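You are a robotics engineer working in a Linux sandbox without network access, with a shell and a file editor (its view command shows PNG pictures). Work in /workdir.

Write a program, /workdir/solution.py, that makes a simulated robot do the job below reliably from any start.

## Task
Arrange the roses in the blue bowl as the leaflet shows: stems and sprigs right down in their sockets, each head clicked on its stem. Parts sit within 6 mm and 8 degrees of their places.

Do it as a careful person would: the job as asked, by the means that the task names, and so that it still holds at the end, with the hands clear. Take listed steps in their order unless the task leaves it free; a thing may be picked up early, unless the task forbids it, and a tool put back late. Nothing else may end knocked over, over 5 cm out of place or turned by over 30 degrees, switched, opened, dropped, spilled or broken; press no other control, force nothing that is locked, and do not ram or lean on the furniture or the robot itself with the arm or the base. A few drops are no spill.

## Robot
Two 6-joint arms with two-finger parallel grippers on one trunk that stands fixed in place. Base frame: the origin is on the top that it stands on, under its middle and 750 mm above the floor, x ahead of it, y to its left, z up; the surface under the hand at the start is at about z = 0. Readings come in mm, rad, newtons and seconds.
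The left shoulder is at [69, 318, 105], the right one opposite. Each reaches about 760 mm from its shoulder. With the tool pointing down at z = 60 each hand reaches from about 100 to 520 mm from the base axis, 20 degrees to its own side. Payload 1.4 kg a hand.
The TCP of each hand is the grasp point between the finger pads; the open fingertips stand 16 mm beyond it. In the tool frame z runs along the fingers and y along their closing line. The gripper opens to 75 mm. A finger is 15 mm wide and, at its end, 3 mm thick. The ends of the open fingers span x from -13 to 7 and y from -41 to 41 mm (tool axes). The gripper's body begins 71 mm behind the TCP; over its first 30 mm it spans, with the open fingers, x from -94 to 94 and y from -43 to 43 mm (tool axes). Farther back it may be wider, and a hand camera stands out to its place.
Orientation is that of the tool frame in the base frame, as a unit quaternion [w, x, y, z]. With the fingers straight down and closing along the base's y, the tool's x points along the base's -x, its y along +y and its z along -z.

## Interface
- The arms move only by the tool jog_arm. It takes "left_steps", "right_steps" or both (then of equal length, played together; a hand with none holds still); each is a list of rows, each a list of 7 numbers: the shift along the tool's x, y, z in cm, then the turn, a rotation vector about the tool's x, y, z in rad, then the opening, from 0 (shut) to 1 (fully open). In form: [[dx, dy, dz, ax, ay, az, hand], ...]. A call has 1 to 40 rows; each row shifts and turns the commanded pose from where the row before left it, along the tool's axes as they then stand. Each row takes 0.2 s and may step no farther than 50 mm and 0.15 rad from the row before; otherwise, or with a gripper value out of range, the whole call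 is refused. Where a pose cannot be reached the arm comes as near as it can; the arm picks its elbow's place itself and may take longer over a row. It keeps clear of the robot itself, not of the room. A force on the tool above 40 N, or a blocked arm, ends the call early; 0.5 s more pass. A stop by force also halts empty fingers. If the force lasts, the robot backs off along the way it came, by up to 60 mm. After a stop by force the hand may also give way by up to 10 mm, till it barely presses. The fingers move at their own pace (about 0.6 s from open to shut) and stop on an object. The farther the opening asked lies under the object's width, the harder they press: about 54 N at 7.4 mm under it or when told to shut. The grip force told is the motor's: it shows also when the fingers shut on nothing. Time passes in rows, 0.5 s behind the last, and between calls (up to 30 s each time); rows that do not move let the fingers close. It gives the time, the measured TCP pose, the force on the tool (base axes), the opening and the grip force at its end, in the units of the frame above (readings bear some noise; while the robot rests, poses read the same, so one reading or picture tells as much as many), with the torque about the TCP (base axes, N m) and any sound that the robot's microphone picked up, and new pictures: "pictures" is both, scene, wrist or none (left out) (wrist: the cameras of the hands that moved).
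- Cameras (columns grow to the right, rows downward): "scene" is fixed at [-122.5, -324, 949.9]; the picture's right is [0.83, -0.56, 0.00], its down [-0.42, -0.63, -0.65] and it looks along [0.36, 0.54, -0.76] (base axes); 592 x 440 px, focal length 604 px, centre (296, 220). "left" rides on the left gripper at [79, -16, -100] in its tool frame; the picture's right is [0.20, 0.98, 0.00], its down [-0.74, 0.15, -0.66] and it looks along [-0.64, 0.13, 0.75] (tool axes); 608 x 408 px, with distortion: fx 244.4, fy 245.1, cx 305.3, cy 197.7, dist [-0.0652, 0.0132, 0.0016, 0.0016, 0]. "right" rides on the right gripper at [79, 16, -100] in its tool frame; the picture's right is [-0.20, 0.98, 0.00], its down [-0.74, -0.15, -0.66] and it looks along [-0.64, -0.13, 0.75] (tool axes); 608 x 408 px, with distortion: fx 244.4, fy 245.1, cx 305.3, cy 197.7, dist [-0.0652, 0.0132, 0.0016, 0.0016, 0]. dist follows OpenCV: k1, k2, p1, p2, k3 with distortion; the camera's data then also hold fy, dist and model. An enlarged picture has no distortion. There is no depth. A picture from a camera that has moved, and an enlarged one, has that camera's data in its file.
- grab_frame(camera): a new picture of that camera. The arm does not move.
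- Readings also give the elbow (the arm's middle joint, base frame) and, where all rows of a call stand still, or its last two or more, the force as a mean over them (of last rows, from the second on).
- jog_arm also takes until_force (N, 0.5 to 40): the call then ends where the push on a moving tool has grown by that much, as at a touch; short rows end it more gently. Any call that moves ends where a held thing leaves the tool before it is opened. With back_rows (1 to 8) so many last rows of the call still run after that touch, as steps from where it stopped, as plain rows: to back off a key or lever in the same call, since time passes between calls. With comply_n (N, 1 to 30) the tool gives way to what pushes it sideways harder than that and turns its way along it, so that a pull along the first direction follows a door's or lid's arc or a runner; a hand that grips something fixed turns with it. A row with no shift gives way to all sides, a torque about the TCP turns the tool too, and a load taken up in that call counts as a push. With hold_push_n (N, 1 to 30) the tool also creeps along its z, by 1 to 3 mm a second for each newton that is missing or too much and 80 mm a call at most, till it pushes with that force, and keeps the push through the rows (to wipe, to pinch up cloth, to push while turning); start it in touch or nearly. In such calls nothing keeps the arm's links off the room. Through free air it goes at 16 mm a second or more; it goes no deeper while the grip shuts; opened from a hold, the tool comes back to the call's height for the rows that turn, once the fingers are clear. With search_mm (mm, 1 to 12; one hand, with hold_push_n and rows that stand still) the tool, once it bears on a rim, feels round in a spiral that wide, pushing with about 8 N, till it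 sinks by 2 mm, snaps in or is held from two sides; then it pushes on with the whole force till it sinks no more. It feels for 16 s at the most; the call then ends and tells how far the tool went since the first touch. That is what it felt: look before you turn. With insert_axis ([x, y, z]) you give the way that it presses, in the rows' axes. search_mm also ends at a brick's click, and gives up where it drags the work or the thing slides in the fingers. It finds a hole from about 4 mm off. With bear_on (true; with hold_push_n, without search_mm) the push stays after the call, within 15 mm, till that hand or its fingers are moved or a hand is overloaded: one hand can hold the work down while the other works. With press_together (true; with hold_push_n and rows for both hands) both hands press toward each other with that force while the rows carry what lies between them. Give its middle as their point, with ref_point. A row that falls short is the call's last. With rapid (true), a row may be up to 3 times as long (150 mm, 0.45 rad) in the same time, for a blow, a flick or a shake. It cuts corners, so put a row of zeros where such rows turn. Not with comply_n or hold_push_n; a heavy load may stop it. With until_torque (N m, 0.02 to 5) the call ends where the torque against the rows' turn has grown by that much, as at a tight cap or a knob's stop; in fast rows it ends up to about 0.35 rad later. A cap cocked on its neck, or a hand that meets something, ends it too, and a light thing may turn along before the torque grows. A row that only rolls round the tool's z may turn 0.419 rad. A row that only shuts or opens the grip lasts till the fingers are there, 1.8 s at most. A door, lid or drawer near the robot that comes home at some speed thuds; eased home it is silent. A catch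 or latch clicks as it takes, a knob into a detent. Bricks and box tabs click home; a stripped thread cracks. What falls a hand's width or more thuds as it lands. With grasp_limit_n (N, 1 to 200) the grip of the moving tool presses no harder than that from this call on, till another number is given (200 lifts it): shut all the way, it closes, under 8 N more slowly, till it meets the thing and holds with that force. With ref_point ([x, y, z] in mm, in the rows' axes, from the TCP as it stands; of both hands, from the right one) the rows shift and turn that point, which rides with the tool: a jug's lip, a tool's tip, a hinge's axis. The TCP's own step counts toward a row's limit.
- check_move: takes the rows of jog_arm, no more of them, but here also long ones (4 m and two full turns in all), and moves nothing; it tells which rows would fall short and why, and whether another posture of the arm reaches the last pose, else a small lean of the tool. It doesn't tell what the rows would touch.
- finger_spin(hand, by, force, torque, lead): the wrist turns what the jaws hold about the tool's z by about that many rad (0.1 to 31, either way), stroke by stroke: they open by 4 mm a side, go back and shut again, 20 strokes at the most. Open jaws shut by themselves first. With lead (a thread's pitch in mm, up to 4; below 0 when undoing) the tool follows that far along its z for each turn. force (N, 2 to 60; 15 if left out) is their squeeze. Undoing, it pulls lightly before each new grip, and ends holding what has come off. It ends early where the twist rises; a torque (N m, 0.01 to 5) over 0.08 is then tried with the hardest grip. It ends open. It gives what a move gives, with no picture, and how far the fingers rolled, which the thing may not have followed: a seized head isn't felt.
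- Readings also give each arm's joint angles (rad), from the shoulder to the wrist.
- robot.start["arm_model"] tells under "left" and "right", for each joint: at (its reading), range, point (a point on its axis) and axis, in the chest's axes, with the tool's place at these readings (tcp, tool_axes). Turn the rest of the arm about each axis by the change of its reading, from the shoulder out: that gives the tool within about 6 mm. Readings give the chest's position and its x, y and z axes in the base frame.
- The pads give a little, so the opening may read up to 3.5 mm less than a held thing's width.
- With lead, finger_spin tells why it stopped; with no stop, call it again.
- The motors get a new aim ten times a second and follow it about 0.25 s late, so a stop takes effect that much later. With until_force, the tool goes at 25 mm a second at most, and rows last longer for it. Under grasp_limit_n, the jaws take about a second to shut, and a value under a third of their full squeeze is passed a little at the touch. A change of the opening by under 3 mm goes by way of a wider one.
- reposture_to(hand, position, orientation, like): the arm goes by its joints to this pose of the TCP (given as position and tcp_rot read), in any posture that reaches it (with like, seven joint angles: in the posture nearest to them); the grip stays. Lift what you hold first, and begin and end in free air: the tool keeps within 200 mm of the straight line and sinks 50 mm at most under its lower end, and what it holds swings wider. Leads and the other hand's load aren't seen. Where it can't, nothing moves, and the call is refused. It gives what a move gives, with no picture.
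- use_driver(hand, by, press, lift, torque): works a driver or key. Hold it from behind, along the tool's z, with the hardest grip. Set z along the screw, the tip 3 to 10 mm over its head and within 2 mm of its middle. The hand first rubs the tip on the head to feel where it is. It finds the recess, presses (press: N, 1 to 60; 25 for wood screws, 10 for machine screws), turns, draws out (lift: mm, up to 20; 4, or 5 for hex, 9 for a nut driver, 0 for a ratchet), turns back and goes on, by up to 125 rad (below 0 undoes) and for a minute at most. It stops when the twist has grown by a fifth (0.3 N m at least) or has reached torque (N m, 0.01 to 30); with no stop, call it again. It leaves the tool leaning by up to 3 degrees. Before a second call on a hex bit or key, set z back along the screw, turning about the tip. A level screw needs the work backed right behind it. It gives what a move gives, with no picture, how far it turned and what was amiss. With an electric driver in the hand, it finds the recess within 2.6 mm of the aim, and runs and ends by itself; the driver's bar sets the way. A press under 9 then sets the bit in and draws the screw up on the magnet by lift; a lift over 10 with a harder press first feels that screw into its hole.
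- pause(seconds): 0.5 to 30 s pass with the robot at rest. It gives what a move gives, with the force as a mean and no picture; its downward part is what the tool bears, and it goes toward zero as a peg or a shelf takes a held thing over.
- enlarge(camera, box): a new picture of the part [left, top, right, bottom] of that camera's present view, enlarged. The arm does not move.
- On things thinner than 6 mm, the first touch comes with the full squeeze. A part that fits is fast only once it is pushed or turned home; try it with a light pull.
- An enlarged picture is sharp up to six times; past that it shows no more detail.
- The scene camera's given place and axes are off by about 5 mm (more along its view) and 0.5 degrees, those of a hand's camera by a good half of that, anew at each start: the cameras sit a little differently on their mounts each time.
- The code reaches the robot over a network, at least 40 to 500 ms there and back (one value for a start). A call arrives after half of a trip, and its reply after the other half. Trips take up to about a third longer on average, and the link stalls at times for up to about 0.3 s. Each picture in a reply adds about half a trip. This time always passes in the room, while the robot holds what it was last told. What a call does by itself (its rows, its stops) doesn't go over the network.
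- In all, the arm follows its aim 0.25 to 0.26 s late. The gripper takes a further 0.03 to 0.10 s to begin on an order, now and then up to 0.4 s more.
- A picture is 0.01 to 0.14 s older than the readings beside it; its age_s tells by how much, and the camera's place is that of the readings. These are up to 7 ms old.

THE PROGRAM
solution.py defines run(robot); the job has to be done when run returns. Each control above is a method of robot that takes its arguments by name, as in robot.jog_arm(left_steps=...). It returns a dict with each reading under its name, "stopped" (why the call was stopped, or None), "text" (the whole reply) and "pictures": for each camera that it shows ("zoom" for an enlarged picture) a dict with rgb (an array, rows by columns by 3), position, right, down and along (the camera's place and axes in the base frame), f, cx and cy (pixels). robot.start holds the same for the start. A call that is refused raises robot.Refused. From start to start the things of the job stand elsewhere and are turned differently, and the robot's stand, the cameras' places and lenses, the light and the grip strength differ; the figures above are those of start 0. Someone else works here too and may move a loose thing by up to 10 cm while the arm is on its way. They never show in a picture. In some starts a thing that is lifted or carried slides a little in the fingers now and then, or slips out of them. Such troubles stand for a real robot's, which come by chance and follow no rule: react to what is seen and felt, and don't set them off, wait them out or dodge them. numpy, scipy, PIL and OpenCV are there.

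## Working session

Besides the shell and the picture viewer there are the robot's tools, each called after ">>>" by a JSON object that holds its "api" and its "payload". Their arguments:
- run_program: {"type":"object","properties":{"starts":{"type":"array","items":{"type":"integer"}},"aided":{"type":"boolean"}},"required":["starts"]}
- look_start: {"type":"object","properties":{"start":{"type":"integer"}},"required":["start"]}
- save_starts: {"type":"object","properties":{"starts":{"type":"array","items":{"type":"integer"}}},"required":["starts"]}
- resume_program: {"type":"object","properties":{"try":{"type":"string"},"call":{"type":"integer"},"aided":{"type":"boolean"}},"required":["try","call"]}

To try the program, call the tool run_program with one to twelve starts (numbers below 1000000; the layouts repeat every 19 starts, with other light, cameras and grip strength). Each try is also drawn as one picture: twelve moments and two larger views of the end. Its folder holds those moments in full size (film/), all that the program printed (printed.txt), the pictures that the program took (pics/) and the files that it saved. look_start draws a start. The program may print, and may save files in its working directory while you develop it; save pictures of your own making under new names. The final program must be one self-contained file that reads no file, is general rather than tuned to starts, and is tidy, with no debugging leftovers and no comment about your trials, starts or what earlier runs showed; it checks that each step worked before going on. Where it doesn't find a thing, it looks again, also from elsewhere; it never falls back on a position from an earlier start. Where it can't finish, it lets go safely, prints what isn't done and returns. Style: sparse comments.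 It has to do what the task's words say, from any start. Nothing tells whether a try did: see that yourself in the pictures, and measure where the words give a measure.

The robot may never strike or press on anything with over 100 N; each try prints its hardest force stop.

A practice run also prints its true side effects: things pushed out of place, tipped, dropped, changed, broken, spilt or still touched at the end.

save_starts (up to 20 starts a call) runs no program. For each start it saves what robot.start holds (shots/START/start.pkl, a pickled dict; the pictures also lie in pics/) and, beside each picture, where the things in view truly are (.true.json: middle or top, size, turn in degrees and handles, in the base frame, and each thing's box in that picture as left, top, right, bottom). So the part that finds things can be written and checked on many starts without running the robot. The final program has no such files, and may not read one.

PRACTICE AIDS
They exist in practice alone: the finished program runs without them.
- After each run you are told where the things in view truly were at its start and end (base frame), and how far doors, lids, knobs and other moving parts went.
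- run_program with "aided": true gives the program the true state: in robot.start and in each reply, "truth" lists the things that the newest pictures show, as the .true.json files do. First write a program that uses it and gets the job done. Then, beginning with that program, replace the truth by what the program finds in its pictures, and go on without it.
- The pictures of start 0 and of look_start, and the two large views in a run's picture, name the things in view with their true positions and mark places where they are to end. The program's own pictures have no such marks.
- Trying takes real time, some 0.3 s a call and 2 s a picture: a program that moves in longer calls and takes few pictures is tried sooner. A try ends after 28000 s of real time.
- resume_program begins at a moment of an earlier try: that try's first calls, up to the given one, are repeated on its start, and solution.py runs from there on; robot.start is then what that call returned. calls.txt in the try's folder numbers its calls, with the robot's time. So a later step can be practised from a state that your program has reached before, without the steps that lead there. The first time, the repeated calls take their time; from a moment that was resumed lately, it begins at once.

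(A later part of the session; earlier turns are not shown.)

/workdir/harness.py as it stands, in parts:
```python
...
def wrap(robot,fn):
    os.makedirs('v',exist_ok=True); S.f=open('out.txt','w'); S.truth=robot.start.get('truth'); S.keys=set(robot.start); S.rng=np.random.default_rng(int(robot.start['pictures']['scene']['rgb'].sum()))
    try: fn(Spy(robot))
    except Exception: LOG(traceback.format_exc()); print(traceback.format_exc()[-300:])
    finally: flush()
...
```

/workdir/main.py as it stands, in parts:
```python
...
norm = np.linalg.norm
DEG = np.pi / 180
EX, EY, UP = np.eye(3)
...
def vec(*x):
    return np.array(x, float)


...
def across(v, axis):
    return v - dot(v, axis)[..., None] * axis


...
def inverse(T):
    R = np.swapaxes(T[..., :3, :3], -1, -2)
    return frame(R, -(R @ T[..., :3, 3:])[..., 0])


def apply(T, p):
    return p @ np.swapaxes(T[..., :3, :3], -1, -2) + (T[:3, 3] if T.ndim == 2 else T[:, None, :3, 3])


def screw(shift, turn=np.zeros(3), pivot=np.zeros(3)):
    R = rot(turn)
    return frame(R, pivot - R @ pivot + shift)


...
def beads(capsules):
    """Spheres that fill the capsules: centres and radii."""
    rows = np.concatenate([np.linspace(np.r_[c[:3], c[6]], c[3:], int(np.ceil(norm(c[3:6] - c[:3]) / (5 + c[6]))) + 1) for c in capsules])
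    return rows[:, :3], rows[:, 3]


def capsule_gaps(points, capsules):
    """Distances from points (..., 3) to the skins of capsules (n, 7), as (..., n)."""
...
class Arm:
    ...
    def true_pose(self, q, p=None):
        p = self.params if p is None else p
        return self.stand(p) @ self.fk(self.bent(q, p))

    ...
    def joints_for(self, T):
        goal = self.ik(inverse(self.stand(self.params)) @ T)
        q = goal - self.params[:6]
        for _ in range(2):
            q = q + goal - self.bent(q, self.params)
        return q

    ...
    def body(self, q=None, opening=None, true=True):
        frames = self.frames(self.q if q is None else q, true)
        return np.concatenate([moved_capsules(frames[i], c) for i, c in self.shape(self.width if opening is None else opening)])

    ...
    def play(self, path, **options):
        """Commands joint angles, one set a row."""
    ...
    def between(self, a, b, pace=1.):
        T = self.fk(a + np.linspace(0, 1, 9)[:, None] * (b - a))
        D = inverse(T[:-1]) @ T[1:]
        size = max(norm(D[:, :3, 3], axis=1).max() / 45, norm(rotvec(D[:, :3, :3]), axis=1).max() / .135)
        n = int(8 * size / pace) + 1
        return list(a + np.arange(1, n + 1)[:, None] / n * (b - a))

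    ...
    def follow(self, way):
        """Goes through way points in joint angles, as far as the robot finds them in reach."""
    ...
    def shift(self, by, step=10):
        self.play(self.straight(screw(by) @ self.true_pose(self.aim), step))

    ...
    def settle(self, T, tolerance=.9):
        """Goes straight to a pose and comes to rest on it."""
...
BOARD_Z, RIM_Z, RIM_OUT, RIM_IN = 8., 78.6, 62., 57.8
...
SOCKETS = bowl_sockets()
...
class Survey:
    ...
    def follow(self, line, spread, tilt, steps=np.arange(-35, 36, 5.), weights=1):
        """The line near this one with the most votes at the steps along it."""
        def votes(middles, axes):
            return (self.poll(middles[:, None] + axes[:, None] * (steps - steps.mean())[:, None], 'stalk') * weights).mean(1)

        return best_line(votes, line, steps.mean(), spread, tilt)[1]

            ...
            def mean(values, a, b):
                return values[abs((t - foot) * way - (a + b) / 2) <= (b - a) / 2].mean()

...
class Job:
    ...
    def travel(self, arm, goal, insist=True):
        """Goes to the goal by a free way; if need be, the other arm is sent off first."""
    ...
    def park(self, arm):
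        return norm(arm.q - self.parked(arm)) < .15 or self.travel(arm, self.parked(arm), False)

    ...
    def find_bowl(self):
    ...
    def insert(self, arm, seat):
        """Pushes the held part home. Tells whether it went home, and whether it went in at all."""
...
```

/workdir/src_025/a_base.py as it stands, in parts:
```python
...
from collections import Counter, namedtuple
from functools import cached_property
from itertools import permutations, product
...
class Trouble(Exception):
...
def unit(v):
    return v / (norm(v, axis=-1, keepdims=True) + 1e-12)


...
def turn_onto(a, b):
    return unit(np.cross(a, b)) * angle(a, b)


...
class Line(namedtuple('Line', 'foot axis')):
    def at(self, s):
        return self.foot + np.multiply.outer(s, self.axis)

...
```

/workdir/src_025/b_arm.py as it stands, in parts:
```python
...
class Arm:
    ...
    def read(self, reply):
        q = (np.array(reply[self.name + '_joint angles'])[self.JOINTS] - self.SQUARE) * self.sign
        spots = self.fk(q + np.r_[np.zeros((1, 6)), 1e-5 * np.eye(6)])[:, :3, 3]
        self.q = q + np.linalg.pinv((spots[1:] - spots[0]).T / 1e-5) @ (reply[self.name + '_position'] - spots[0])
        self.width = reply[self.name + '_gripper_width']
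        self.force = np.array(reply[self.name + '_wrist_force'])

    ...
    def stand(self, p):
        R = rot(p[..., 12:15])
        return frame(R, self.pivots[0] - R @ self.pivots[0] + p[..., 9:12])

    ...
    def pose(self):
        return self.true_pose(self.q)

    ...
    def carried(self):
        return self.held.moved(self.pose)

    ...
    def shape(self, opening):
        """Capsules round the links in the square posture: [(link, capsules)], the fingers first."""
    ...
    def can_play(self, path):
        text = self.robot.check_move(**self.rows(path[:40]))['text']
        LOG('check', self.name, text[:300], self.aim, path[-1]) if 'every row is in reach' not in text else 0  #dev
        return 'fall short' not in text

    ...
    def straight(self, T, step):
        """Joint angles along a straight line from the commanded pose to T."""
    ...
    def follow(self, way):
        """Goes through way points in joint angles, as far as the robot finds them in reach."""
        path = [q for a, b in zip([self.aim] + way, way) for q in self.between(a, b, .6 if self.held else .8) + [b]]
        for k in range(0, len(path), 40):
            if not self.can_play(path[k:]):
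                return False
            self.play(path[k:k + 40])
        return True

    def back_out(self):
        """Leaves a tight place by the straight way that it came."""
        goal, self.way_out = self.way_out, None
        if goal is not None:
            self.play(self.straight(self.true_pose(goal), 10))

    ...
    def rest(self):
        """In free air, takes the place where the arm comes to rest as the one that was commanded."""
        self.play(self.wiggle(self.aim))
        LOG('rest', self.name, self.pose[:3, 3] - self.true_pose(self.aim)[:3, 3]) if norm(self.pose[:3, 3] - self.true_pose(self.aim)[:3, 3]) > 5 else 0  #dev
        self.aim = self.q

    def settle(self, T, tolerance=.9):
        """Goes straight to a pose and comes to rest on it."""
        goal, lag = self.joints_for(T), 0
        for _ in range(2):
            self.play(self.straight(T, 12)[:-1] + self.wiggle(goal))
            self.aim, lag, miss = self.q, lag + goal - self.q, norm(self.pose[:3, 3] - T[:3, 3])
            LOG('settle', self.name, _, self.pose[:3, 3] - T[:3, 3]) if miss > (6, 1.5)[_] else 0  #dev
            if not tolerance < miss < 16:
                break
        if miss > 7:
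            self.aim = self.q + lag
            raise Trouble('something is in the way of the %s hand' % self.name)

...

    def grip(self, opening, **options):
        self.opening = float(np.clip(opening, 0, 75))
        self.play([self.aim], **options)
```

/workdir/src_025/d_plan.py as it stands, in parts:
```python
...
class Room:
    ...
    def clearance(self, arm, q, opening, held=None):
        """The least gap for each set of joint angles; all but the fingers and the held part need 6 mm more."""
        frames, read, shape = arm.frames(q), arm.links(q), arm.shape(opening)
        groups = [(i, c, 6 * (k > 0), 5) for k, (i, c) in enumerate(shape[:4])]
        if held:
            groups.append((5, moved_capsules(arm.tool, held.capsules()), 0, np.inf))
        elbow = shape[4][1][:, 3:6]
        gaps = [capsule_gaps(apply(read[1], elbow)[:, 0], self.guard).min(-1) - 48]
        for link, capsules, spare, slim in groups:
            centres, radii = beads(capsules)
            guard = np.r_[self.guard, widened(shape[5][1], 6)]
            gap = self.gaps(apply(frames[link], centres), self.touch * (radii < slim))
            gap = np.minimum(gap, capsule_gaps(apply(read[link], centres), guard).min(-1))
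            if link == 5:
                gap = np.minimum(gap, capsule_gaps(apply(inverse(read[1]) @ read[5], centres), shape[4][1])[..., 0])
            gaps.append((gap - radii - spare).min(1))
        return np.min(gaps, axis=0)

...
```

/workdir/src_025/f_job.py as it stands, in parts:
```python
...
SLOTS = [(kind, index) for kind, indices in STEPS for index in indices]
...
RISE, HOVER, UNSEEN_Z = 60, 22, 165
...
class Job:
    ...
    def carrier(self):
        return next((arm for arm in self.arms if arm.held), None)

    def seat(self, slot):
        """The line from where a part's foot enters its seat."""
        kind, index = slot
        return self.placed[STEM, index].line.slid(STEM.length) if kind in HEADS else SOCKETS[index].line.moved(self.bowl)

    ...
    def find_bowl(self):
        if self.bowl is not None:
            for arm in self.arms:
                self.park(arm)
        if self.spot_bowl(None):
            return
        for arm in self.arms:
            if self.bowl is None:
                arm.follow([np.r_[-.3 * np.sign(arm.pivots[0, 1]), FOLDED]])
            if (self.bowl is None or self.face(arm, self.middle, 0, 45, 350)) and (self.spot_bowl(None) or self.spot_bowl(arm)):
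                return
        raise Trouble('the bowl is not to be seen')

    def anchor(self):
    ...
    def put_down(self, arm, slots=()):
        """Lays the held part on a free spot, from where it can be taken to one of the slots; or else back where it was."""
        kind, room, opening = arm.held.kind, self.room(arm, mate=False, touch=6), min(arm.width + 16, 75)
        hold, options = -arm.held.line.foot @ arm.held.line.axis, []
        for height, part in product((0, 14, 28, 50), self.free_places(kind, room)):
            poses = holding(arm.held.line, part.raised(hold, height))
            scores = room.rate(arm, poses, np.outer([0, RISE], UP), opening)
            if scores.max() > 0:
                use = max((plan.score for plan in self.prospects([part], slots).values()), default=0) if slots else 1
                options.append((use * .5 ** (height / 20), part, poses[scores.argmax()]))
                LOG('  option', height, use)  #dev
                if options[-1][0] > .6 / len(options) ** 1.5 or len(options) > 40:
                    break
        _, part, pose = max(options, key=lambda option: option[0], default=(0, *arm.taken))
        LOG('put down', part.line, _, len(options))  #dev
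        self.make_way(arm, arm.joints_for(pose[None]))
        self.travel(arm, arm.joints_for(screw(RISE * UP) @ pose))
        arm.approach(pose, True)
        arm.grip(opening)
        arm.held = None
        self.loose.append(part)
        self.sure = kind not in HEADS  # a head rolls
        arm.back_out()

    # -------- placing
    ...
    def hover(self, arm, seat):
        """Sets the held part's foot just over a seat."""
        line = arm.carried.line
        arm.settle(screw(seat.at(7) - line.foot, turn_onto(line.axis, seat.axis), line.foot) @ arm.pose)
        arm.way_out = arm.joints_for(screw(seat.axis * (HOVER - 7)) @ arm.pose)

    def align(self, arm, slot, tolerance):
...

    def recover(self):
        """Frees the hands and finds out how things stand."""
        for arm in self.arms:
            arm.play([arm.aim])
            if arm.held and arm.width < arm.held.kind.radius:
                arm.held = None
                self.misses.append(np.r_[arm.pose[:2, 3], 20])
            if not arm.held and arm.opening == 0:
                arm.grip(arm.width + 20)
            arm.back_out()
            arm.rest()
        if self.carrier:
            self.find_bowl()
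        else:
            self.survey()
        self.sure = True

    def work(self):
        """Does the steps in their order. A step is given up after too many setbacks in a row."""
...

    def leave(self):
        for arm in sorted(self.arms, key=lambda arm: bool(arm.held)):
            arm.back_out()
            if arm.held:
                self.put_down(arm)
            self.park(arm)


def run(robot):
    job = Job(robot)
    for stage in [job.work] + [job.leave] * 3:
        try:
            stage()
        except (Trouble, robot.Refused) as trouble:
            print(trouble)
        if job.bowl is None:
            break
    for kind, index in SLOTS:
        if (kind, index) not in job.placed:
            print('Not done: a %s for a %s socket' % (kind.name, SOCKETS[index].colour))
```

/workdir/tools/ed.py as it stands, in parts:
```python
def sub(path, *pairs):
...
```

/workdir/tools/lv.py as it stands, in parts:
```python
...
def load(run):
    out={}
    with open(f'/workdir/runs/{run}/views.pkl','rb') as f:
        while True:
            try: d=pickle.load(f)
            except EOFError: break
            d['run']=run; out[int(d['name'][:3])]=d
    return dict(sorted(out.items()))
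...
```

```bash
cd /workdir; cat > sol_exp.py <<'E'
import sys,pickle
sys.path.insert(0,'/workdir')
import harness, main
from main import *
def go(robot):
    L=harness.LOG; rng=np.random.default_rng(1); res=[]
    job=Job(robot); job.find_bowl()
    for arm in job.arms: arm.follow([arm.aim - vec(0, .4, 0, 0, 0, 0)])
    job.table=job.table._replace(ceiling=135)
    for arm in job.arms: job.park(arm)
    for k,i,q,axis,foot in pickle.load(open('/tmp/cfg.pkl','rb')):
        if k not in (132,52,68,118,75,38): continue
        arm=job.arms[i]; T0=screw((10 if i else 25)*UP)@arm.true_pose(q); tip=apply(inverse(T0),foot+(10 if i else 25)*UP)
        try: job.travel(arm,arm.joints_for(screw(15*axis)@T0))
        except Trouble as t: L(k,t); continue
        for trial in range(5):
          for mode in 'ABC':
            T=screw(across(rng.normal(0,1.5,3),axis))@T0; f0=apply(T,tip); errs=[]
            def err():
                e=apply(arm.pose,tip)-f0; errs.append(np.r_[across(e,axis),-e@axis]); return norm(across(e,axis))
            if mode=='A': arm.settle(T); err()
            else:
                pace=.06 if mode=='B' else .15
                for _ in range(3):
                    goal,top=arm.joints_for(T),arm.joints_for(screw(15*axis)@T)
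                    arm.play(arm.between(arm.aim,top,.3)+[top]+arm.between(top,goal,pace)); arm.aim=arm.q
                    if err()<.6: break
            arm.play(arm.between(arm.aim,arm.joints_for(screw(-7*axis)@T),.06)); err()
            res.append((k,mode,errs))
            arm.play(arm.between(arm.aim,arm.joints_for(screw(-15*axis)@T),.06))
        arm.shift(25*axis)
        pickle.dump(res,open('res.pkl','wb'))
def run(robot): harness.wrap(robot,go)
E
cp sol_exp.py solution.py
```

```text
(no output)
```

>>> {"api": "run_program", "payload": {"starts": [310,305]}}

```text
start 310: the program ran to its end; ended at 796 s after 399 calls; force stops 0; side effects: none; picture: runs/028_start310/film.png
truly, at the start (base frame, mm): rose stem middle [192.0, 411.0, 69.0], turned -90.0 degrees; rose stem middle [244.0, 411.0, 69.0], turned -90.0 degrees; green sprig middle [447.0, 342.0, 68.0], turned -90.0 degrees; rose stem middle [296.0, 411.0, 69.0], turned -90.0 degrees; rose stem middle [348.0, 411.0, 69.0], turned -90.0 degrees; green sprig middle [375.0, 352.0, 68.0], turned -87.0 degrees; rose stem middle [400.0, 411.0, 69.0], turned -90.0 degrees; rose stem middle [452.0, 411.0, 69.0], turned -90.0 degrees; green sprig middle [372.0, 176.0, 68.0], turned -90.0 degrees; red rose head middle [71.0, 89.0, 22.0], turned -87.0 degrees; white rose head middle [280.0, 104.0, 30.0], turned -50.0 degrees; red rose head middle [446.0, 104.0, 30.0], turned -10.0 degrees; white rose head middle [363.0, 104.0, 30.0], turned 30.0 degrees; red rose head middle [446.0, 187.0, 30.0], turned 70.0 degrees; white rose head middle [446.0, 270.0, 30.0], turned 110.0 degrees; red cloth napkin middle [255.0, 608.0, 20.0], its own corners [[293.0, 595.0, 1.0],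 [289.0, 493.0, 1.0], [317.0, 550.0, 24.0], [251.0, 714.0, 1.0]], 20% lying open
truly, at the end (base frame, mm): rose stem middle [192.0, 411.0, 69.0], turned -90.0 degrees; rose stem middle [244.0, 411.0, 69.0], turned -90.0 degrees; green sprig middle [447.0, 342.0, 68.0], turned -90.0 degrees; rose stem middle [296.0, 411.0, 69.0], turned -90.0 degrees; rose stem middle [348.0, 411.0, 69.0], turned -90.0 degrees; green sprig middle [375.0, 352.0, 68.0], turned -87.0 degrees; rose stem middle [400.0, 411.0, 69.0], turned -90.0 degrees; rose stem middle [452.0, 411.0, 69.0], turned -90.0 degrees; green sprig middle [372.0, 176.0, 68.0], turned -90.0 degrees; red rose head middle [71.0, 89.0, 22.0], turned -87.0 degrees; white rose head middle [280.0, 104.0, 30.0], turned -50.0 degrees; red rose head middle [446.0, 104.0, 30.0], turned -10.0 degrees; white rose head middle [363.0, 104.0, 30.0], turned 30.0 degrees; red rose head middle [446.0, 187.0, 30.0], turned 70.0 degrees; white rose head middle [446.0, 270.0, 30.0], turned 110.0 degrees; blue rose bowl middle [267.0, 256.0, 53.0], turned -90.0 degrees

start 305: the program ran to its end; ended at 626 s after 355 calls; force stops 0; side effects: none; picture: runs/028_start305/film.png
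truly, at the start (base frame, mm): rose stem middle [242.0, 411.0, 69.0], turned -90.0 degrees; rose stem middle [294.0, 411.0, 69.0], turned -90.0 degrees; green sprig middle [497.0, 342.0, 68.0], turned -90.0 degrees; rose stem middle [346.0, 411.0, 69.0], turned -90.0 degrees; rose stem middle [398.0, 411.0, 69.0], turned -90.0 degrees; green sprig middle [427.0, 349.0, 68.0], turned -90.0 degrees; rose stem middle [450.0, 411.0, 69.0], turned -90.0 degrees; rose stem middle [502.0, 411.0, 69.0], turned -90.0 degrees; green sprig middle [422.0, 176.0, 68.0], turned -90.0 degrees; red rose head middle [156.0, 151.0, 22.0], turned 162.0 degrees; white rose head middle [330.0, 104.0, 30.0], turned -50.0 degrees; red rose head middle [496.0, 104.0, 30.0], turned -10.0 degrees; white rose head middle [413.0, 104.0, 30.0], turned 30.0 degrees; red rose head middle [496.0, 187.0, 30.0], turned 70.0 degrees; white rose head middle [482.0, 285.0, 30.0], turned 11.0 degrees; red cloth napkin middle [305.0, 608.0, 20.0], its own corners [[343.0, 595.0, 1.0], [339.0, 493.0, 1.0], [367.0, 550.0, 24.0], [301.0, 714.0, 1.0]], 20% lying open
truly, at the end (base frame, mm): rose stem middle [242.0, 411.0, 69.0], turned -90.0 degrees; rose stem middle [294.0, 411.0, 69.0], turned -90.0 degrees; green sprig middle [497.0, 342.0, 68.0], turned -90.0 degrees; rose stem middle [346.0, 411.0, 69.0], turned -90.0 degrees; rose stem middle [398.0, 411.0, 69.0], turned -90.0 degrees; green sprig middle [427.0, 349.0, 68.0], turned -90.0 degrees; rose stem middle [450.0, 411.0, 69.0], turned -90.0 degrees; rose stem middle [502.0, 411.0, 69.0], turned -90.0 degrees; green sprig middle [422.0, 176.0, 68.0], turned -90.0 degrees; white rose head middle [330.0, 104.0, 30.0], turned -50.0 degrees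; red rose head middle [496.0, 104.0, 30.0], turned -10.0 degrees; white rose head middle [413.0, 104.0, 30.0], turned 30.0 degrees; red rose head middle [496.0, 187.0, 30.0], turned 70.0 degrees; white rose head middle [482.0, 285.0, 30.0], turned 11.0 degrees; blue rose bowl middle [317.0, 256.0, 53.0], turned -90.0 degrees; red cloth napkin middle [305.0, 608.0, 20.0], its own corners [[343.0, 595.0, 1.0], [339.0, 493.0, 1.0], [367.0, 550.0, 24.0], [301.0, 714.0, 1.0]], 20% lying open
  ~~^^^^^^^^^^^^
  File "solution.py", line 21, in go
    if mode=='A': arm.settle(T); err()
                  ~~~~~~~~~~^^^
  File "/workdir/main.py", line 407, in settle
    raise Trouble('something is in the way of the %s hand' % self.name)
main.Trouble: something is in the way of the right hand
```

```bash
cd /workdir; python3 - <<'E'
import pickle,glob,numpy as np
np.set_printoptions(precision=1,suppress=True,linewidth=200)
for f in sorted(glob.glob('runs/028*/res.pkl')):
    R=pickle.load(open(f,'rb')); print(f)
    for k in sorted({r[0] for r in R}):
        for m in 'ABC':
            r=[x[2] for x in R if x[0]==k and x[1]==m]
            print(k,m,'final',np.array([np.linalg.norm(e[-1][:3]) for e in r]),'depth',np.array([e[-1][3] for e in r]),'before',np.array([np.linalg.norm(e[-2][:3]) for e in r]),'n',[len(e)-1 for e in r])
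    for m in 'ABC': print(m,np.sqrt(np.mean([np.sum(x[2][-1][:3]**2) for x in R if x[1]==m and x[0]!=132])))
E
```

```text
runs/028_start305/res.pkl
38 A final [2.5 2.  1.  2.6 2.1] depth [8.5 6.1 7.6 5.4 6.1] before [0.6 1.2 1.4 0.8 1.3] n [1, 1, 1, 1, 1]
38 B final [1.6 0.3 1.8 1.7 1.1] depth [6.7 8.5 6.9 6.8 6.5] before [2.5 0.3 1.3 1.3 0.7] n [3, 2, 3, 3, 3]
38 C final [1.2 1.4 1.2 0.6 0.3] depth [7.4 7.1 7.8 6.1 7.8] before [0.2 0.4 0.4 0.3 0.5] n [2, 1, 2, 2, 2]
52 A final [0.9 0.9 0.4 1.7 1.8] depth [6.5 7.6 7.9 6.4 7.7] before [0.8 0.4 1.4 1.4 0.8] n [1, 1, 1, 1, 1]
52 B final [1.  0.8 1.6 0.1 1.5] depth [7.2 6.1 7.5 7.  8.6] before [0.5 0.4 1.  1.5 0.6] n [1, 2, 3, 3, 2]
52 C final [0.4 1.2 0.5 2.  0.3] depth [7.2 7.  5.3 6.8 6.8] before [0.6 0.9 1.4 0.4 0.3] n [2, 3, 3, 2, 1]
68 A final [2.2 0.3 2.2 0.8 2. ] depth [5.9 5.2 6.8 6.5 6.8] before [1.  1.1 1.7 1.  0.5] n [1, 1, 1, 1, 1]
68 B final [0.3 1.1 1.  0.  1.8] depth [6.7 7.1 7.6 7.6 6.9] before [0.4 0.4 1.1 1.2 0.5] n [1, 2, 3, 3, 2]
68 C final [1.2 0.6 2.3 1.4 1.7] depth [6.8 6.3 5.9 7.7 6.3] before [0.2 1.2 0.5 0.4 1.3] n [3, 3, 1, 3, 3]
75 A final [0.5 1.3 0.8 1.5 1. ] depth [8.3 7.1 6.4 8.1 7.1] before [2.2 1.3 1.2 0.5 0.8] n [1, 1, 1, 1, 1]
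75 B final [1.9 0.8 0.5 2.  0.2] depth [6.9 6.4 6.9 8.  7.9] before [0.1 0.7 0.8 1.1 0.6] n [1, 3, 3, 3, 3]
75 C final [0.6 0.5 0.7 1.3 0.9] depth [5.9 6.6 6.4 7.2 7. ] before [1.  0.5 1.  0.2 0.3] n [3, 1, 3, 2, 3]
118 A final [1.2 1.  0.8 1.2 1.2] depth [6.4 7.9 7.5 7.1 7.7] before [0.8 1.  0.3 1.4 0.5] n [1, 1, 1, 1, 1]
118 B final [0.4 0.8 0.1 1.3 0.9] depth [6.7 6.6 7.5 7.1 7.1] before [0.4 1.  0.4 1.2 0.7] n [1, 3, 1, 3, 3]
118 C final [0.8 2.2 0.4 0.8 1.7] depth [7.2 6.5 7.1 6.9 6.4] before [0.6 0.8 0.4 1.  0.6] n [1, 3, 2, 3, 1]
A 1.4987218959239892
B 1.162797157327676
C 1.2019379375188919
runs/028_start310/res.pkl
38 A final [1.1 0.9 1.6 0.4 1.3] depth [6.6 6.7 6.2 5.3 4.9] before [0.3 0.2 0.5 0.6 0.5] n [1, 1, 1, 1, 1]
38 B final [0.5 0.2 0.3 1.  0.5] depth [7.4 6.9 7.1 7.4 7.1] before [0.5 0.3 0.5 0.5 0.1] n [2, 2, 3, 2, 3]
38 C final [0.9 1.4 0.9 0.9 0.9] depth [6.9 8.1 6.9 7.5 6.5] before [0.2 0.4 0.5 0.9 0.4] n [2, 1, 1, 3, 3]
52 A final [0.8 0.4 1.3 0.4 1.1] depth [7.2 6.8 6.6 6.7 6.9] before [0.7 0.8 0.3 0.6 0.5] n [1, 1, 1, 1, 1]
52 B final [0.6 0.7 0.7 0.4 0.7] depth [7.4 7.  7.  6.7 7.3] before [0.5 0.5 0.4 0.6 0.5] n [2, 2, 2, 3, 2]
52 C final [0.8 0.4 1.4 1.  1.4] depth [7.6 6.7 7.7 7.4 7.4] before [0.5 0.8 0.9 0.8 0.5] n [3, 3, 3, 3, 2]
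68 A final [1.3 1.2 1.8 2.4 1.9] depth [6.4 5.6 6.  6.2 5.2] before [1.4 1.6 0.3 0.4 0.7] n [1, 1, 1, 1, 1]
68 B final [0.5 0.4 0.8 0.4 0.1] depth [7.1 7.  7.6 6.3 7. ] before [0.2 0.4 1.5 0.4 0.7] n [2, 3, 3, 2, 3]
68 C final [0.6 0.6 0.5 0.7 1. ] depth [6.5 7.5 6.7 7.3 6.9] before [0.4 0.  0.4 1.3 0.4] n [1, 1, 2, 3, 2]
75 A final [0.2 0.4 0.5 0.5 0.3] depth [7.3 7.1 8.4 7.  7.5] before [0.8 1.  0.2 0.9 0.6] n [1, 1, 1, 1, 1]
75 B final [0.5 0.3 0.3 0.7 0.6] depth [6.8 6.4 7.1 6.6 7.4] before [0.4 0.5 0.3 0.5 0.4] n [1, 1, 2, 2, 1]
75 C final [0.4 1.  0.5 0.9 1.3] depth [6.7 6.9 7.4 7.5 6.3] before [0.5 0.6 0.7 0.7 0.3] n [1, 1, 3, 3, 1]
118 A final [0.6 1.  0.6 0.5 0.6] depth [6.8 6.9 7.2 6.2 6.9] before [0.4 0.7 0.1 0.5 0.3] n [1, 1, 1, 1, 1]
118 B final [0.5 0.4 0.4 0.8 0.7] depth [6.8 7.5 6.7 7.9 7.5] before [0.4 0.2 0.7 0.9 0.4] n [1, 2, 3, 3, 3]
118 C final [0.5 0.7 0.7 0.6 0.2] depth [6.9 7.9 7.1 6.5 7.6] before [0.6 0.5 0.1 0.9 1.1] n [3, 3, 3, 3, 3]
132 A final [3.2 2.9 0.9 1.6 2.5] depth [9.  8.5 7.9 8.9 9.3] before [2.3 0.4 0.2 1.6 2.7] n [1, 1, 1, 1, 1]
132 B final [1.3 0.4 0.6 0.9 1. ] depth [6.5 5.8 7.1 4.  6.9] before [1.5 0.5 0.3 1.  0.8] n [3, 2, 2, 3, 3]
132 C final [3.3 0.3 0.1 0.4 1.9] depth [10.6  7.   6.8  8.   3.4] before [3.4 0.3 0.3 0.5 0.2] n [3, 1, 2, 1, 2]
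A 1.078608091706926
B 0.5578393302208601
C 0.8732208328799544
```

```bash
cd /workdir; grep "settle\|rest" runs/028_start305/out.txt | tail -8 | cut -c1-100; grep "settle right" runs/028_start310/out.txt | tail -8; echo; cat runs/01[5-8]*/out.txt runs/026*/out.txt | grep -o "settle \(left\|right\) [01] \[.*" | python3 -c "
import sys,re,numpy as np
R=[(l.split()[1],int(l.split()[2]),np.array(re.search(r'\[(.*)\]',l).group(1).split(),float)) for l in sys.stdin]
for a in ('left','right'):
  for k in (0,1):
    v=[r[2] for r in R if r[:2]==(a,k)]; print(a,k,len(v),np.percentile(np.linalg.norm(v,axis=1),[50,90,100]).round(1))
"; cat runs/01[5-8]*/out.txt runs/026*/out.txt | grep -c "stage . right"; cat runs/01[5-8]*/out.txt runs/026*/out.txt | grep -c "stage . left"
```

```text
[143 244s cpu2] settle left 1 [ 1.24  0.71 -0.82]
[210 362s cpu3] settle left 1 [ 1.97 -0.68  0.64]
[312 545s cpu3] settle left 1 [ 0.72  1.35 -0.63]
[342 602s cpu4] settle right 1 [ 0.22 -0.39  1.87]
[354 624s cpu4] settle right 0 [ 1.09 -0.59  7.86]
[355 626s cpu4] settle right 1 [ 0.29  0.81 -7.04]
    if mode=='A': arm.settle(T); err()
  File "/workdir/main.py", line 407, in settle
[338 673s cpu4] settle right 1 [ 0.43 -0.96  3.2 ]
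[375 748s cpu4] settle right 1 [-0.71  0.66 -1.68]
[387 772s cpu4] settle right 1 [ 0.24 -0.53  4.48]

left 0 1 [6.5 6.5 6.5]
left 1 143 [1.8 2.6 5.6]
right 0 3 [64.8 65.5 65.6]
right 1 58 [ 2.3  4.3 10.6]
31
540
```

```bash
cd /workdir; cat > /tmp/g1.py <<'E'
import sys; sys.path.insert(0,'/workdir/tools'); sys.path.insert(0,'/workdir')
from lv import *
np.set_printoptions(precision=2,suppress=True,linewidth=200)
D=load('026_start310'); job=pickle.load(open('runs/026_start310/job455.pkl','rb'))
names=['finger']*14+['hand']*2+['wristmotor','arm','lens','joint','joint2','fore','upper','s1','s2','s3']
for k in (137,139):
    d=D[k]; q=[a.joints_for(T) for a,T in zip(job.arms,d['tools'])]; print(k,q)
    for true in (True,False):
        A,B=[a.body(x,60,true) for a,x in zip(job.arms,q)]
        res=[]
        for i,c in enumerate(A):
            cen,r=beads(c[None]); g=(capsule_gaps(cen,B)-r[:,None]); j=np.unravel_index(g.argmin(),g.shape); res.append((g.min(),names[i],names[j[1]],cen[j[0]]))
        for r in sorted(res,key=lambda r:r[0])[:3]: print('  ',true,r)
    print(A[21:23],B[21:23])
for a in job.arms: print(a.params[:6]/DEG,a.params[6:9]/DEG,a.params[9:12], a.pivots)
E
python3 /tmp/g1.py; ls runs/026_start310/film; grep -n "^50[0-9]\|^5[1-9]0" runs/026_start310/calls.txt | head -3
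```

```text
137 [array([ 1.03,  0.29, -0.05,  1.4 ,  1.02, -1.74]), array([ 1.42,  0.54, -0.53,  0.71,  0.04, -0.8 ])]
   True (np.float64(41.325523376464844), 'upper', 'finger', array([ 95.68, 343.67, 186.22]))
   True (np.float64(47.38837432861328), 's3', 'finger', array([ 72.5 , 304.57, 105.02]))
   True (np.float64(85.000732421875), 'fore', 'finger', array([124.64, 394.01, 383.88]))
   False (np.float64(53.053314208984375), 'upper', 'finger', array([ 96.25, 359.66, 273.82]))
   False (np.float64(65.90150451660156), 's3', 'finger', array([ 60. , 299.9, 108.1]))
   False (np.float64(89.20832824707031), 'fore', 'finger', array([112.79, 386.93, 387.42]))
[[112.79 386.93 387.42 240.03 596.71 360.    40.  ]
 [ 70.35 316.97 105.   109.2  381.01 358.24  42.  ]] [[  82.88 -145.02  361.07  118.71   97.74  387.61   40.  ]
 [  62.92 -280.31  105.     82.82 -145.45  331.07   42.  ]]
139 [array([ 0.24, -0.1 ,  0.09,  1.27,  0.26, -1.91]), array([ 1.42,  0.54, -0.54,  0.72,  0.04, -0.8 ])]
   True (np.float64(-3.677532196044922), 'upper', 'finger', array([ 73.09, 305.46, 277.07]))
   True (np.float64(39.70038604736328), 'fore', 'joint', array([102.62, 312.95, 400.45]))
   True (np.float64(48.540374755859375), 's3', 'finger', array([ 72.5 , 304.57, 105.02]))
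   False (np.float64(9.316055297851562), 'upper', 'finger', array([ 61.55, 300.27, 280.09]))
   False (np.float64(43.47190856933594), 'fore', 'joint', array([ 91.77, 307.54, 403.31]))
   False (np.float64(66.84796142578125), 's3', 'finger', array([ 60. , 299.9, 108.1]))
[[ 52.14 298.01 397.64 289.9  355.16 431.65  40.  ]
 [ 79.41 304.57 105.    52.63 298.13 367.64  42.  ]] [[  82.91 -144.91  360.89  118.71   97.68  388.92   40.  ]
 [  62.92 -280.31  105.     82.87 -145.16  330.89   42.  ]]
[-0.16  0.23 -1.01  0.22  0.25 -2.08] [0.84 1.02 0.09] [12.86  4.57 -3.07] [[ 60.   299.9   64.1 ]
 [ 79.96 299.9  105.  ]
 [ 79.97 299.9  369.08]
 [325.03 299.9  429.04]
 [399.   299.9  429.04]
 [434.33 299.9  429.04]]
[-0.6   0.9   1.55 -4.78 -2.45  5.95] [ 0.44 -0.79  0.06] [-8.17 -1.87  2.28] [[  60.   -300.1    64.1 ]
 [  80.   -300.1   105.  ]
 [  79.95 -300.1   368.99]
 [ 324.93 -300.1   429.06]
 [ 398.98 -300.1   429.06]
 [ 434.29 -300.1   429.06]]
00_0s.png
01_36s.png
02_83s.png
03_138s.png
04_199s.png
05_278s.png
06_427s.png
07_594s.png
08_781s.png
09_914s.png
10_1070s.png
11_1203s.png
500:500 919.4 s enlarge
501:501 921.5 s check_move
502:502 925.4 s jog_arm
```

View /workdir/runs/026_start310/film/10_1070s.png

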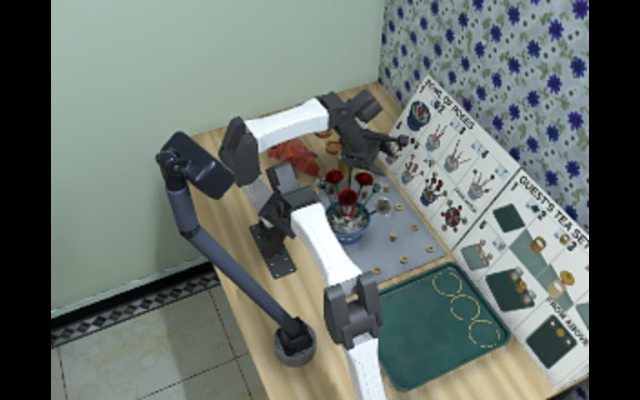

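```bash
cd /workdir; sed -n '380,460p' runs/026_start310/out.txt | grep -v "leant\|hardest" | cut -c1-200
```

```text
[582 1036s cpu70] TROUBLE the right arm was stopped: out of reach
[584 1038s cpu70] TROUBLE the left arm was stopped: out of reach
[588 1044s cpu70] TROUBLE the right arm was stopped: out of reach
[592 1049s cpu70] TROUBLE the right arm was stopped: out of reach
[596 1055s cpu70] TROUBLE the right arm was stopped: out of reach
[600 1060s cpu70] TROUBLE the right arm was stopped: out of reach
[604 1066s cpu70] TROUBLE the right arm was stopped: out of reach
[608 1072s cpu70] TROUBLE the right arm was stopped: out of reach
[610 1074s cpu70] TROUBLE the left arm was stopped: out of reach
[614 1079s cpu70] TROUBLE the right arm was stopped: out of reach
[618 1085s cpu70] TROUBLE the right arm was stopped: out of reach
[622 1090s cpu70] TROUBLE the right arm was stopped: out of reach
[626 1096s cpu70] TROUBLE the right arm was stopped: out of reach
[630 1102s cpu70] TROUBLE the right arm was stopped: out of reach
[634 1107s cpu70] TROUBLE the right arm was stopped: out of reach
[638 1113s cpu70] TROUBLE the right arm was stopped: out of reach
[642 1118s cpu70] TROUBLE the right arm was stopped: out of reach
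```

```bash
cd /workdir; cat tools/ed.py; cat > /tmp/e1.py <<'E'
import sys; sys.path.insert(0,'/workdir/tools')
from ed import sub
sub('src/a_base.py','from functools import cached_property','from contextlib import suppress\nfrom functools import cached_property')
sub('src/b_arm.py',('    def settle(self, T, tolerance=.9):','    def grip(self'),'''    def settle(self, T, run_up, tolerance):
        """Goes straight to a pose. The joints lag, so it repeats the same run-up with the miss made up for."""
        goal, lag, last = self.joints_for(T), 0, None
        tip = self.held.line.foot if self.held else np.zeros(3)
        for _ in range(3):
            path = self.straight(screw(run_up) @ T, 12)
            self.play(path + path[-1:] + self.between(path[-1], goal, .06))
            miss = apply(self.pose, tip) - apply(T, tip)
            LOG('settle', self.name, _, miss) if norm(miss) > (6, 3, 2)[_] else 0  #dev
            if norm(miss) > 22 or norm(miss) > 7 and last is not None and miss @ last > .6 * last @ last:
                self.aim = goal + lag
                raise Trouble('something is in the way of the %s hand' % self.name)
            self.aim, lag, last = self.q, lag + goal - self.q, miss
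            if norm(across(miss, unit(run_up))) < tolerance and norm(miss) < 2.5:
                break

    def approach(self, T, touch):
        """Goes straight to a pose in a tight place; with touch, down till the fingertips or the load bear lightly."""
        if not self.can_play(self.straight(T, 12)):
            raise Trouble('the %s arm cannot get there' % self.name)
        self.way_out = self.aim
        self.settle(screw(12 * touch * UP) @ T, 14 * unit(self.pose[:3, 3] - T[:3, 3]), 1.5)
        if touch:
            self.shift(-19 * UP, 4)
            self.play(self.straight(screw(-2 * UP) @ self.pose, 10))

''')
sub('src/b_arm.py','''        path = [q for a, b in zip([self.aim] + way, way)''','''        if norm(self.pose[:3, 3] - self.true_pose(self.aim)[:3, 3]) > 14:
            LOG('resync', self.name, self.pose[:3, 3] - self.true_pose(self.aim)[:3, 3])  #dev
            self.aim = self.q
        path = [q for a, b in zip([self.aim] + way, way)''')
sub('src/d_plan.py','''        elbow = shape[4][1][:, 3:6]
        gaps = [capsule_gaps(apply(read[1], elbow)[:, 0], self.guard).min(-1) - 48]
''','''        upper, radii = (x[2:] for x in beads(shape[4][1]))
        gaps = [capsule_gaps(apply(T[1], upper), c).min((1, 2)) - radii[0] - 6 for T, c in ((frames, self.capsules), (read, self.guard))]
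''')
sub('src/f_job.py','''        line = arm.carried.line
        arm.settle(screw(seat.at(7) - line.foot, turn_onto(line.axis, seat.axis), line.foot) @ arm.pose)
        arm.way_out = arm.joints_for(screw(seat.axis * (HOVER - 7)) @ arm.pose)
''','''        line, run_up = arm.carried.line, seat.axis * (HOVER - 7)
        arm.settle(screw(seat.at(7) - line.foot, turn_onto(line.axis, seat.axis), line.foot) @ arm.pose, run_up, .6)
        arm.way_out = arm.joints_for(screw(run_up) @ arm.pose)
''')
sub('src/f_job.py','''        for arm in self.arms:
            arm.play([arm.aim])
            if arm.held and arm.width < arm.held.kind.radius:
                arm.held = None
                self.misses.append(np.r_[arm.pose[:2, 3], 20])
            if not arm.held and arm.opening == 0:
                arm.grip(arm.width + 20)
            arm.back_out()
            arm.rest()
        if self.carrier:
''','''        self.free_hands()
        if self.carrier:
''','''    def recover(self):
        """Frees the hands and finds out how things stand."""
''','''    def free_hands(self):
        """Brings both hands into free air, and notes a part that has left the fingers."""
        reply = self.robot.pause(seconds=.5)
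        for arm in self.arms:
            arm.read(reply)
            if arm.held and arm.width < arm.held.kind.radius:
                arm.held = None
                self.misses.append(np.r_[arm.pose[:2, 3], 20])
            with suppress(Trouble):
                if not arm.held and arm.opening == 0:
                    arm.grip(arm.width + 20)
                arm.back_out()
                arm.rest()

    def recover(self):
''')
E
python3 /tmp/e1.py; grep -n "def hover" -A8 src/f_job.py
```

```text
def sub(path, *pairs):
    path='/workdir/'+path
    s=open(path).read()
    for a,b in zip(pairs[::2],pairs[1::2]):
        if isinstance(a,tuple):
            assert s.count(a[0])==1,(path,a,s.count(a[0])); i=s.index(a[0]); j=s.index(a[1],i) if a[1] else len(s); s=s[:i]+b+s[j:]
        else:
            assert s.count(a)==1,(path,a,s.count(a)); s=s.replace(a,b)
    open(path,'w').write(s)
577:    def hover(self, arm, seat):
578-        """Sets the held part's foot just over a seat."""
579-        line, run_up = arm.carried.line, seat.axis * (HOVER - 7)
580-        arm.settle(screw(seat.at(7) - line.foot, turn_onto(line.axis, seat.axis), line.foot) @ arm.pose, run_up, .6)
581-        arm.way_out = arm.joints_for(screw(run_up) @ arm.pose)
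582-
583-    def align(self, arm, slot, tolerance):
584-        """Measures and corrects till the held part lies over its seat. Gives the error that may be left."""
585-        for attempt in range(5):
```

```bash
cd /workdir; cat > /tmp/e2.py <<'E'
import sys; sys.path.insert(0,'/workdir/tools')
from ed import sub
sub('src/f_job.py',('    def leave(self):',None),'''    def leave(self):
        """Lays down what is still held, and parks the arms."""
        for _ in range(4):
            try:
                if not self.sure:
                    self.free_hands()
                self.sure = False
                if self.carrier:
                    self.park(self.carrier.mate)
                    self.put_down(self.carrier)
                if all([self.park(arm) for arm in self.arms]):
                    return
            except (Trouble, self.robot.Refused) as trouble:
                print(trouble)
        print('Not done: bringing the hands clear')


def run(robot):
    job = Job(robot)
    try:
        job.work()
        job.leave()
    except (Trouble, robot.Refused) as trouble:
        print(trouble)
    for kind, index in SLOTS:
        if (kind, index) not in job.placed:
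            print('Not done: a %s for a %s socket' % (kind.name, SOCKETS[index].colour))
''','''        arm.approach(pose, True)
        arm.grip(opening)
''','''        try:
            arm.approach(pose, True)
        except Trouble:
            if arm.carried.bottom > BOARD_Z + 15:
                raise
        arm.grip(opening)
''')
E
python3 /tmp/e2.py; ./build.sh; cp sol_dev.py solution.py; cat /tmp/dr.sh; (time /tmp/dr.sh a 6) 2>&1 | tail -30 | cut -c1-160
```

```text
#!/bin/bash
# dr.sh tag n [lying]
export DRY=/tmp/dry_$1; python3 /workdir/tools/stub.py $2 "${3:-{\}}" > /tmp/dry_$1.txt 2>&1
echo "== $1 $2: $(grep -c seated $DRY/out.txt) seated; $(tail -1 $DRY/out.txt | cut -d']' -f1); low: $(grep ' plan ' $DRY/out.txt | awk '$(NF-3)<0.12{printf "%s%s/%s%s:%s ",$5,$NF,substr($(NF-2),1,1),int($(NF-1)),$(NF-3)}') w: $(grep ' stage ' $DRY/out.txt | awk '$NF<2.5{printf "%s:%s ",$5,$NF}')"
grep -E 'TROUBLE|put down|Error' $DRY/out.txt | cut -c1-160 | head -8
== a 6: 0 seated; ; low:  w: 
AttributeError: 'Stub' object has no attribute 'pause'

real	0m0.845s
user	0m0.896s
sys	0m0.097s
```

```bash
cd /workdir; cat tools/stub.py; ls /tmp/dry_*.txt; grep -h "^==" /tmp/*.log 2>/dev/null | head
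```

```text
import sys,os,shutil; sys.path.insert(0,'/workdir'); DRY=os.environ.get('DRY','/tmp/dry'); shutil.rmtree(DRY,True); os.makedirs(DRY); os.chdir(DRY)
import pickle,json,runpy,numpy as np,main as M,harness as H
from main import *
class Stub:
    class Refused(Exception): pass
    def __init__(s,n):
        s.start=pickle.load(open(f'/workdir/shots/{n}/start.pkl','rb')); s.start['truth']=json.load(open(f'/workdir/shots/{n}/pics/000_scene.true.json'))['things']
        s.a={h:M.Arm(s,h) for h in('left','right')}; s.T={h:a.fk(a.q) for h,a in s.a.items()}; s.r=dict(s.start); s.r['text']='clock: 0'; s.r['heard']='snap'; s.r['stopped']=None; s.w={}
    def jog_arm(s,**k):
        for h,a in s.a.items():
            for row in k.get(h+'_steps',[]):
                row=np.array(row); assert M.norm(row[:3])<=5 and M.norm(row[3:6])<=.15,row; s.T[h]=s.T[h]@M.frame(M.rot(row[3:6]),row[:3]*10); s.r[h+'_gripper_width']=row[6]*75 if row[6] else s.w[h]; s.r['clock']+=.2
            q=np.zeros(7); q[a.JOINTS]=a.ik(s.T[h])*a.sign+a.SQUARE; s.r[h+'_joint angles']=q; s.r[h+'_position']=s.T[h][:3,3]
        s.r['clock']+=.7
        return dict(s.r)
    def check_move(s,**k): return {'text':'every row is in reach'}
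    def enlarge(s,camera,box): return {'pictures':{'zoom':s.start['pictures'][camera]}}
st=Stub(int(sys.argv[1]))
def fix(self,view,rough=0):
    if view.arm: view.arm.fixes.append(0)
    return True
Job.fix=fix; Job.anchor=lambda j:None
def marks(v,l): 
    side=unit(np.cross(l.axis,v.eye-l.foot)); return [(0,side,0,.2),(50,side,0,.2)]
M.sight_foot=lambda v,p,r:marks(v,p.line); M.sight_stem=marks; M.sight_loose=lambda v,p:p.line; M.peg_first=lambda *a:False; M.SAVE=lambda *a:0
Job.check=lambda j,a,slot:M.LOG('seated',slot[0].name,slot[1]); Job.audit=lambda *a:None
T=st.start['truth']; stm=[t['centre'] for t in T if t['name']=='rose stem']; B=vec(min(x[0] for x in stm)+75,stm[0][1]-155,0)
def fb(self):
    if self.bowl is None: self.bowl=frame(p=B); self.table=Table(self.middle,self.middle[:2] + [[-400, -230], [200, 210]],165)
Job.find_bowl=fb
LYING=eval(sys.argv[2]) if len(sys.argv)>2 else {}
class FS:
    def __init__(s,*a): pass
    def rods(s,n,k):
        out=[]
        for t in T:
            k={'rose stem':STEM,'green sprig':SPRIG,'red rose head':RED,'white rose head':WHITE}.get(t['name'])
            if k: out.append(Part(k,Line(vec(*t['centre'])-UP*k.length/2,UP)))
        for i,(f,a) in LYING.items(): out[i].line=Line(B+f,unit(vec(*a)))
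        return out
    def heads(s,*a): return []
    def holders(s):
        tall=[B+(-75+52*k,155,0) for k in range(6)]+[B+(180,86,0),B+(110,93,0),B+(105,-80,0)]
        low=[B+(179,-152,0),B+(179,-69,0),B+(13,-152,0),B+(96,-152,0),B+(179,14,0)]
        return np.array([capsule(p,p+25*UP,10) for p in tall]+[capsule(p,p+8*UP,10) for p in low])
M.Survey=FS
Arm.bearing=lambda s,q,p,f:q
g=Job.grasp
def gr(self,plan): st.w[plan.arm.name]=plan.width; return g(self,plan)
Job.grasp=gr
runpy.run_path('/workdir/solution.py')['run'](st)
/tmp/dry_a.txt
/tmp/dry_b.txt
/tmp/dry_c.txt
```

```bash
cd /workdir; sed -i "s/    def check_move(s,\*\*k)/    def pause(s,**k): return dict(s.r)\n    def check_move(s,**k)/" tools/stub.py; ls shots | tr '\n' ' '; (/tmp/dr.sh a 6 & /tmp/dr.sh b 12; wait; /tmp/dr.sh a 9 & /tmp/dr.sh b 1; wait; /tmp/dr.sh a 0 & /tmp/dr.sh b 13; wait) 2>&1 | cut -c1-200
```

```text
0 1 10 106 11 12 120 13 14 15 16 17 18 2 200 201 202 203 204 205 206 207 208 209 210 211 212 213 214 215 216 217 218 219 220 221 222 223 224 225 226 227 228 229 230 231 232 233 234 235 236 237 238 239 240 241 242 243 244 245 246 247 248 249 250 251 252 253 254 255 256 257 258 3 4 5 6 7 8 9 == a 6: 15 seated; [417 566s cpu45; low: white4/r52:0.02  w: 
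== b 12: 15 seated; [414 565s cpu50; low: red2/r36:0.09  w: 
== a 9: 15 seated; [417 569s cpu43; low:  w: 
== b 1: 15 seated; [417 571s cpu44; low:  w: 
== b 13: 15 seated; [417 584s cpu44; low:  w: 
== a 0: 15 seated; [412 552s cpu45; low:  w: 
```

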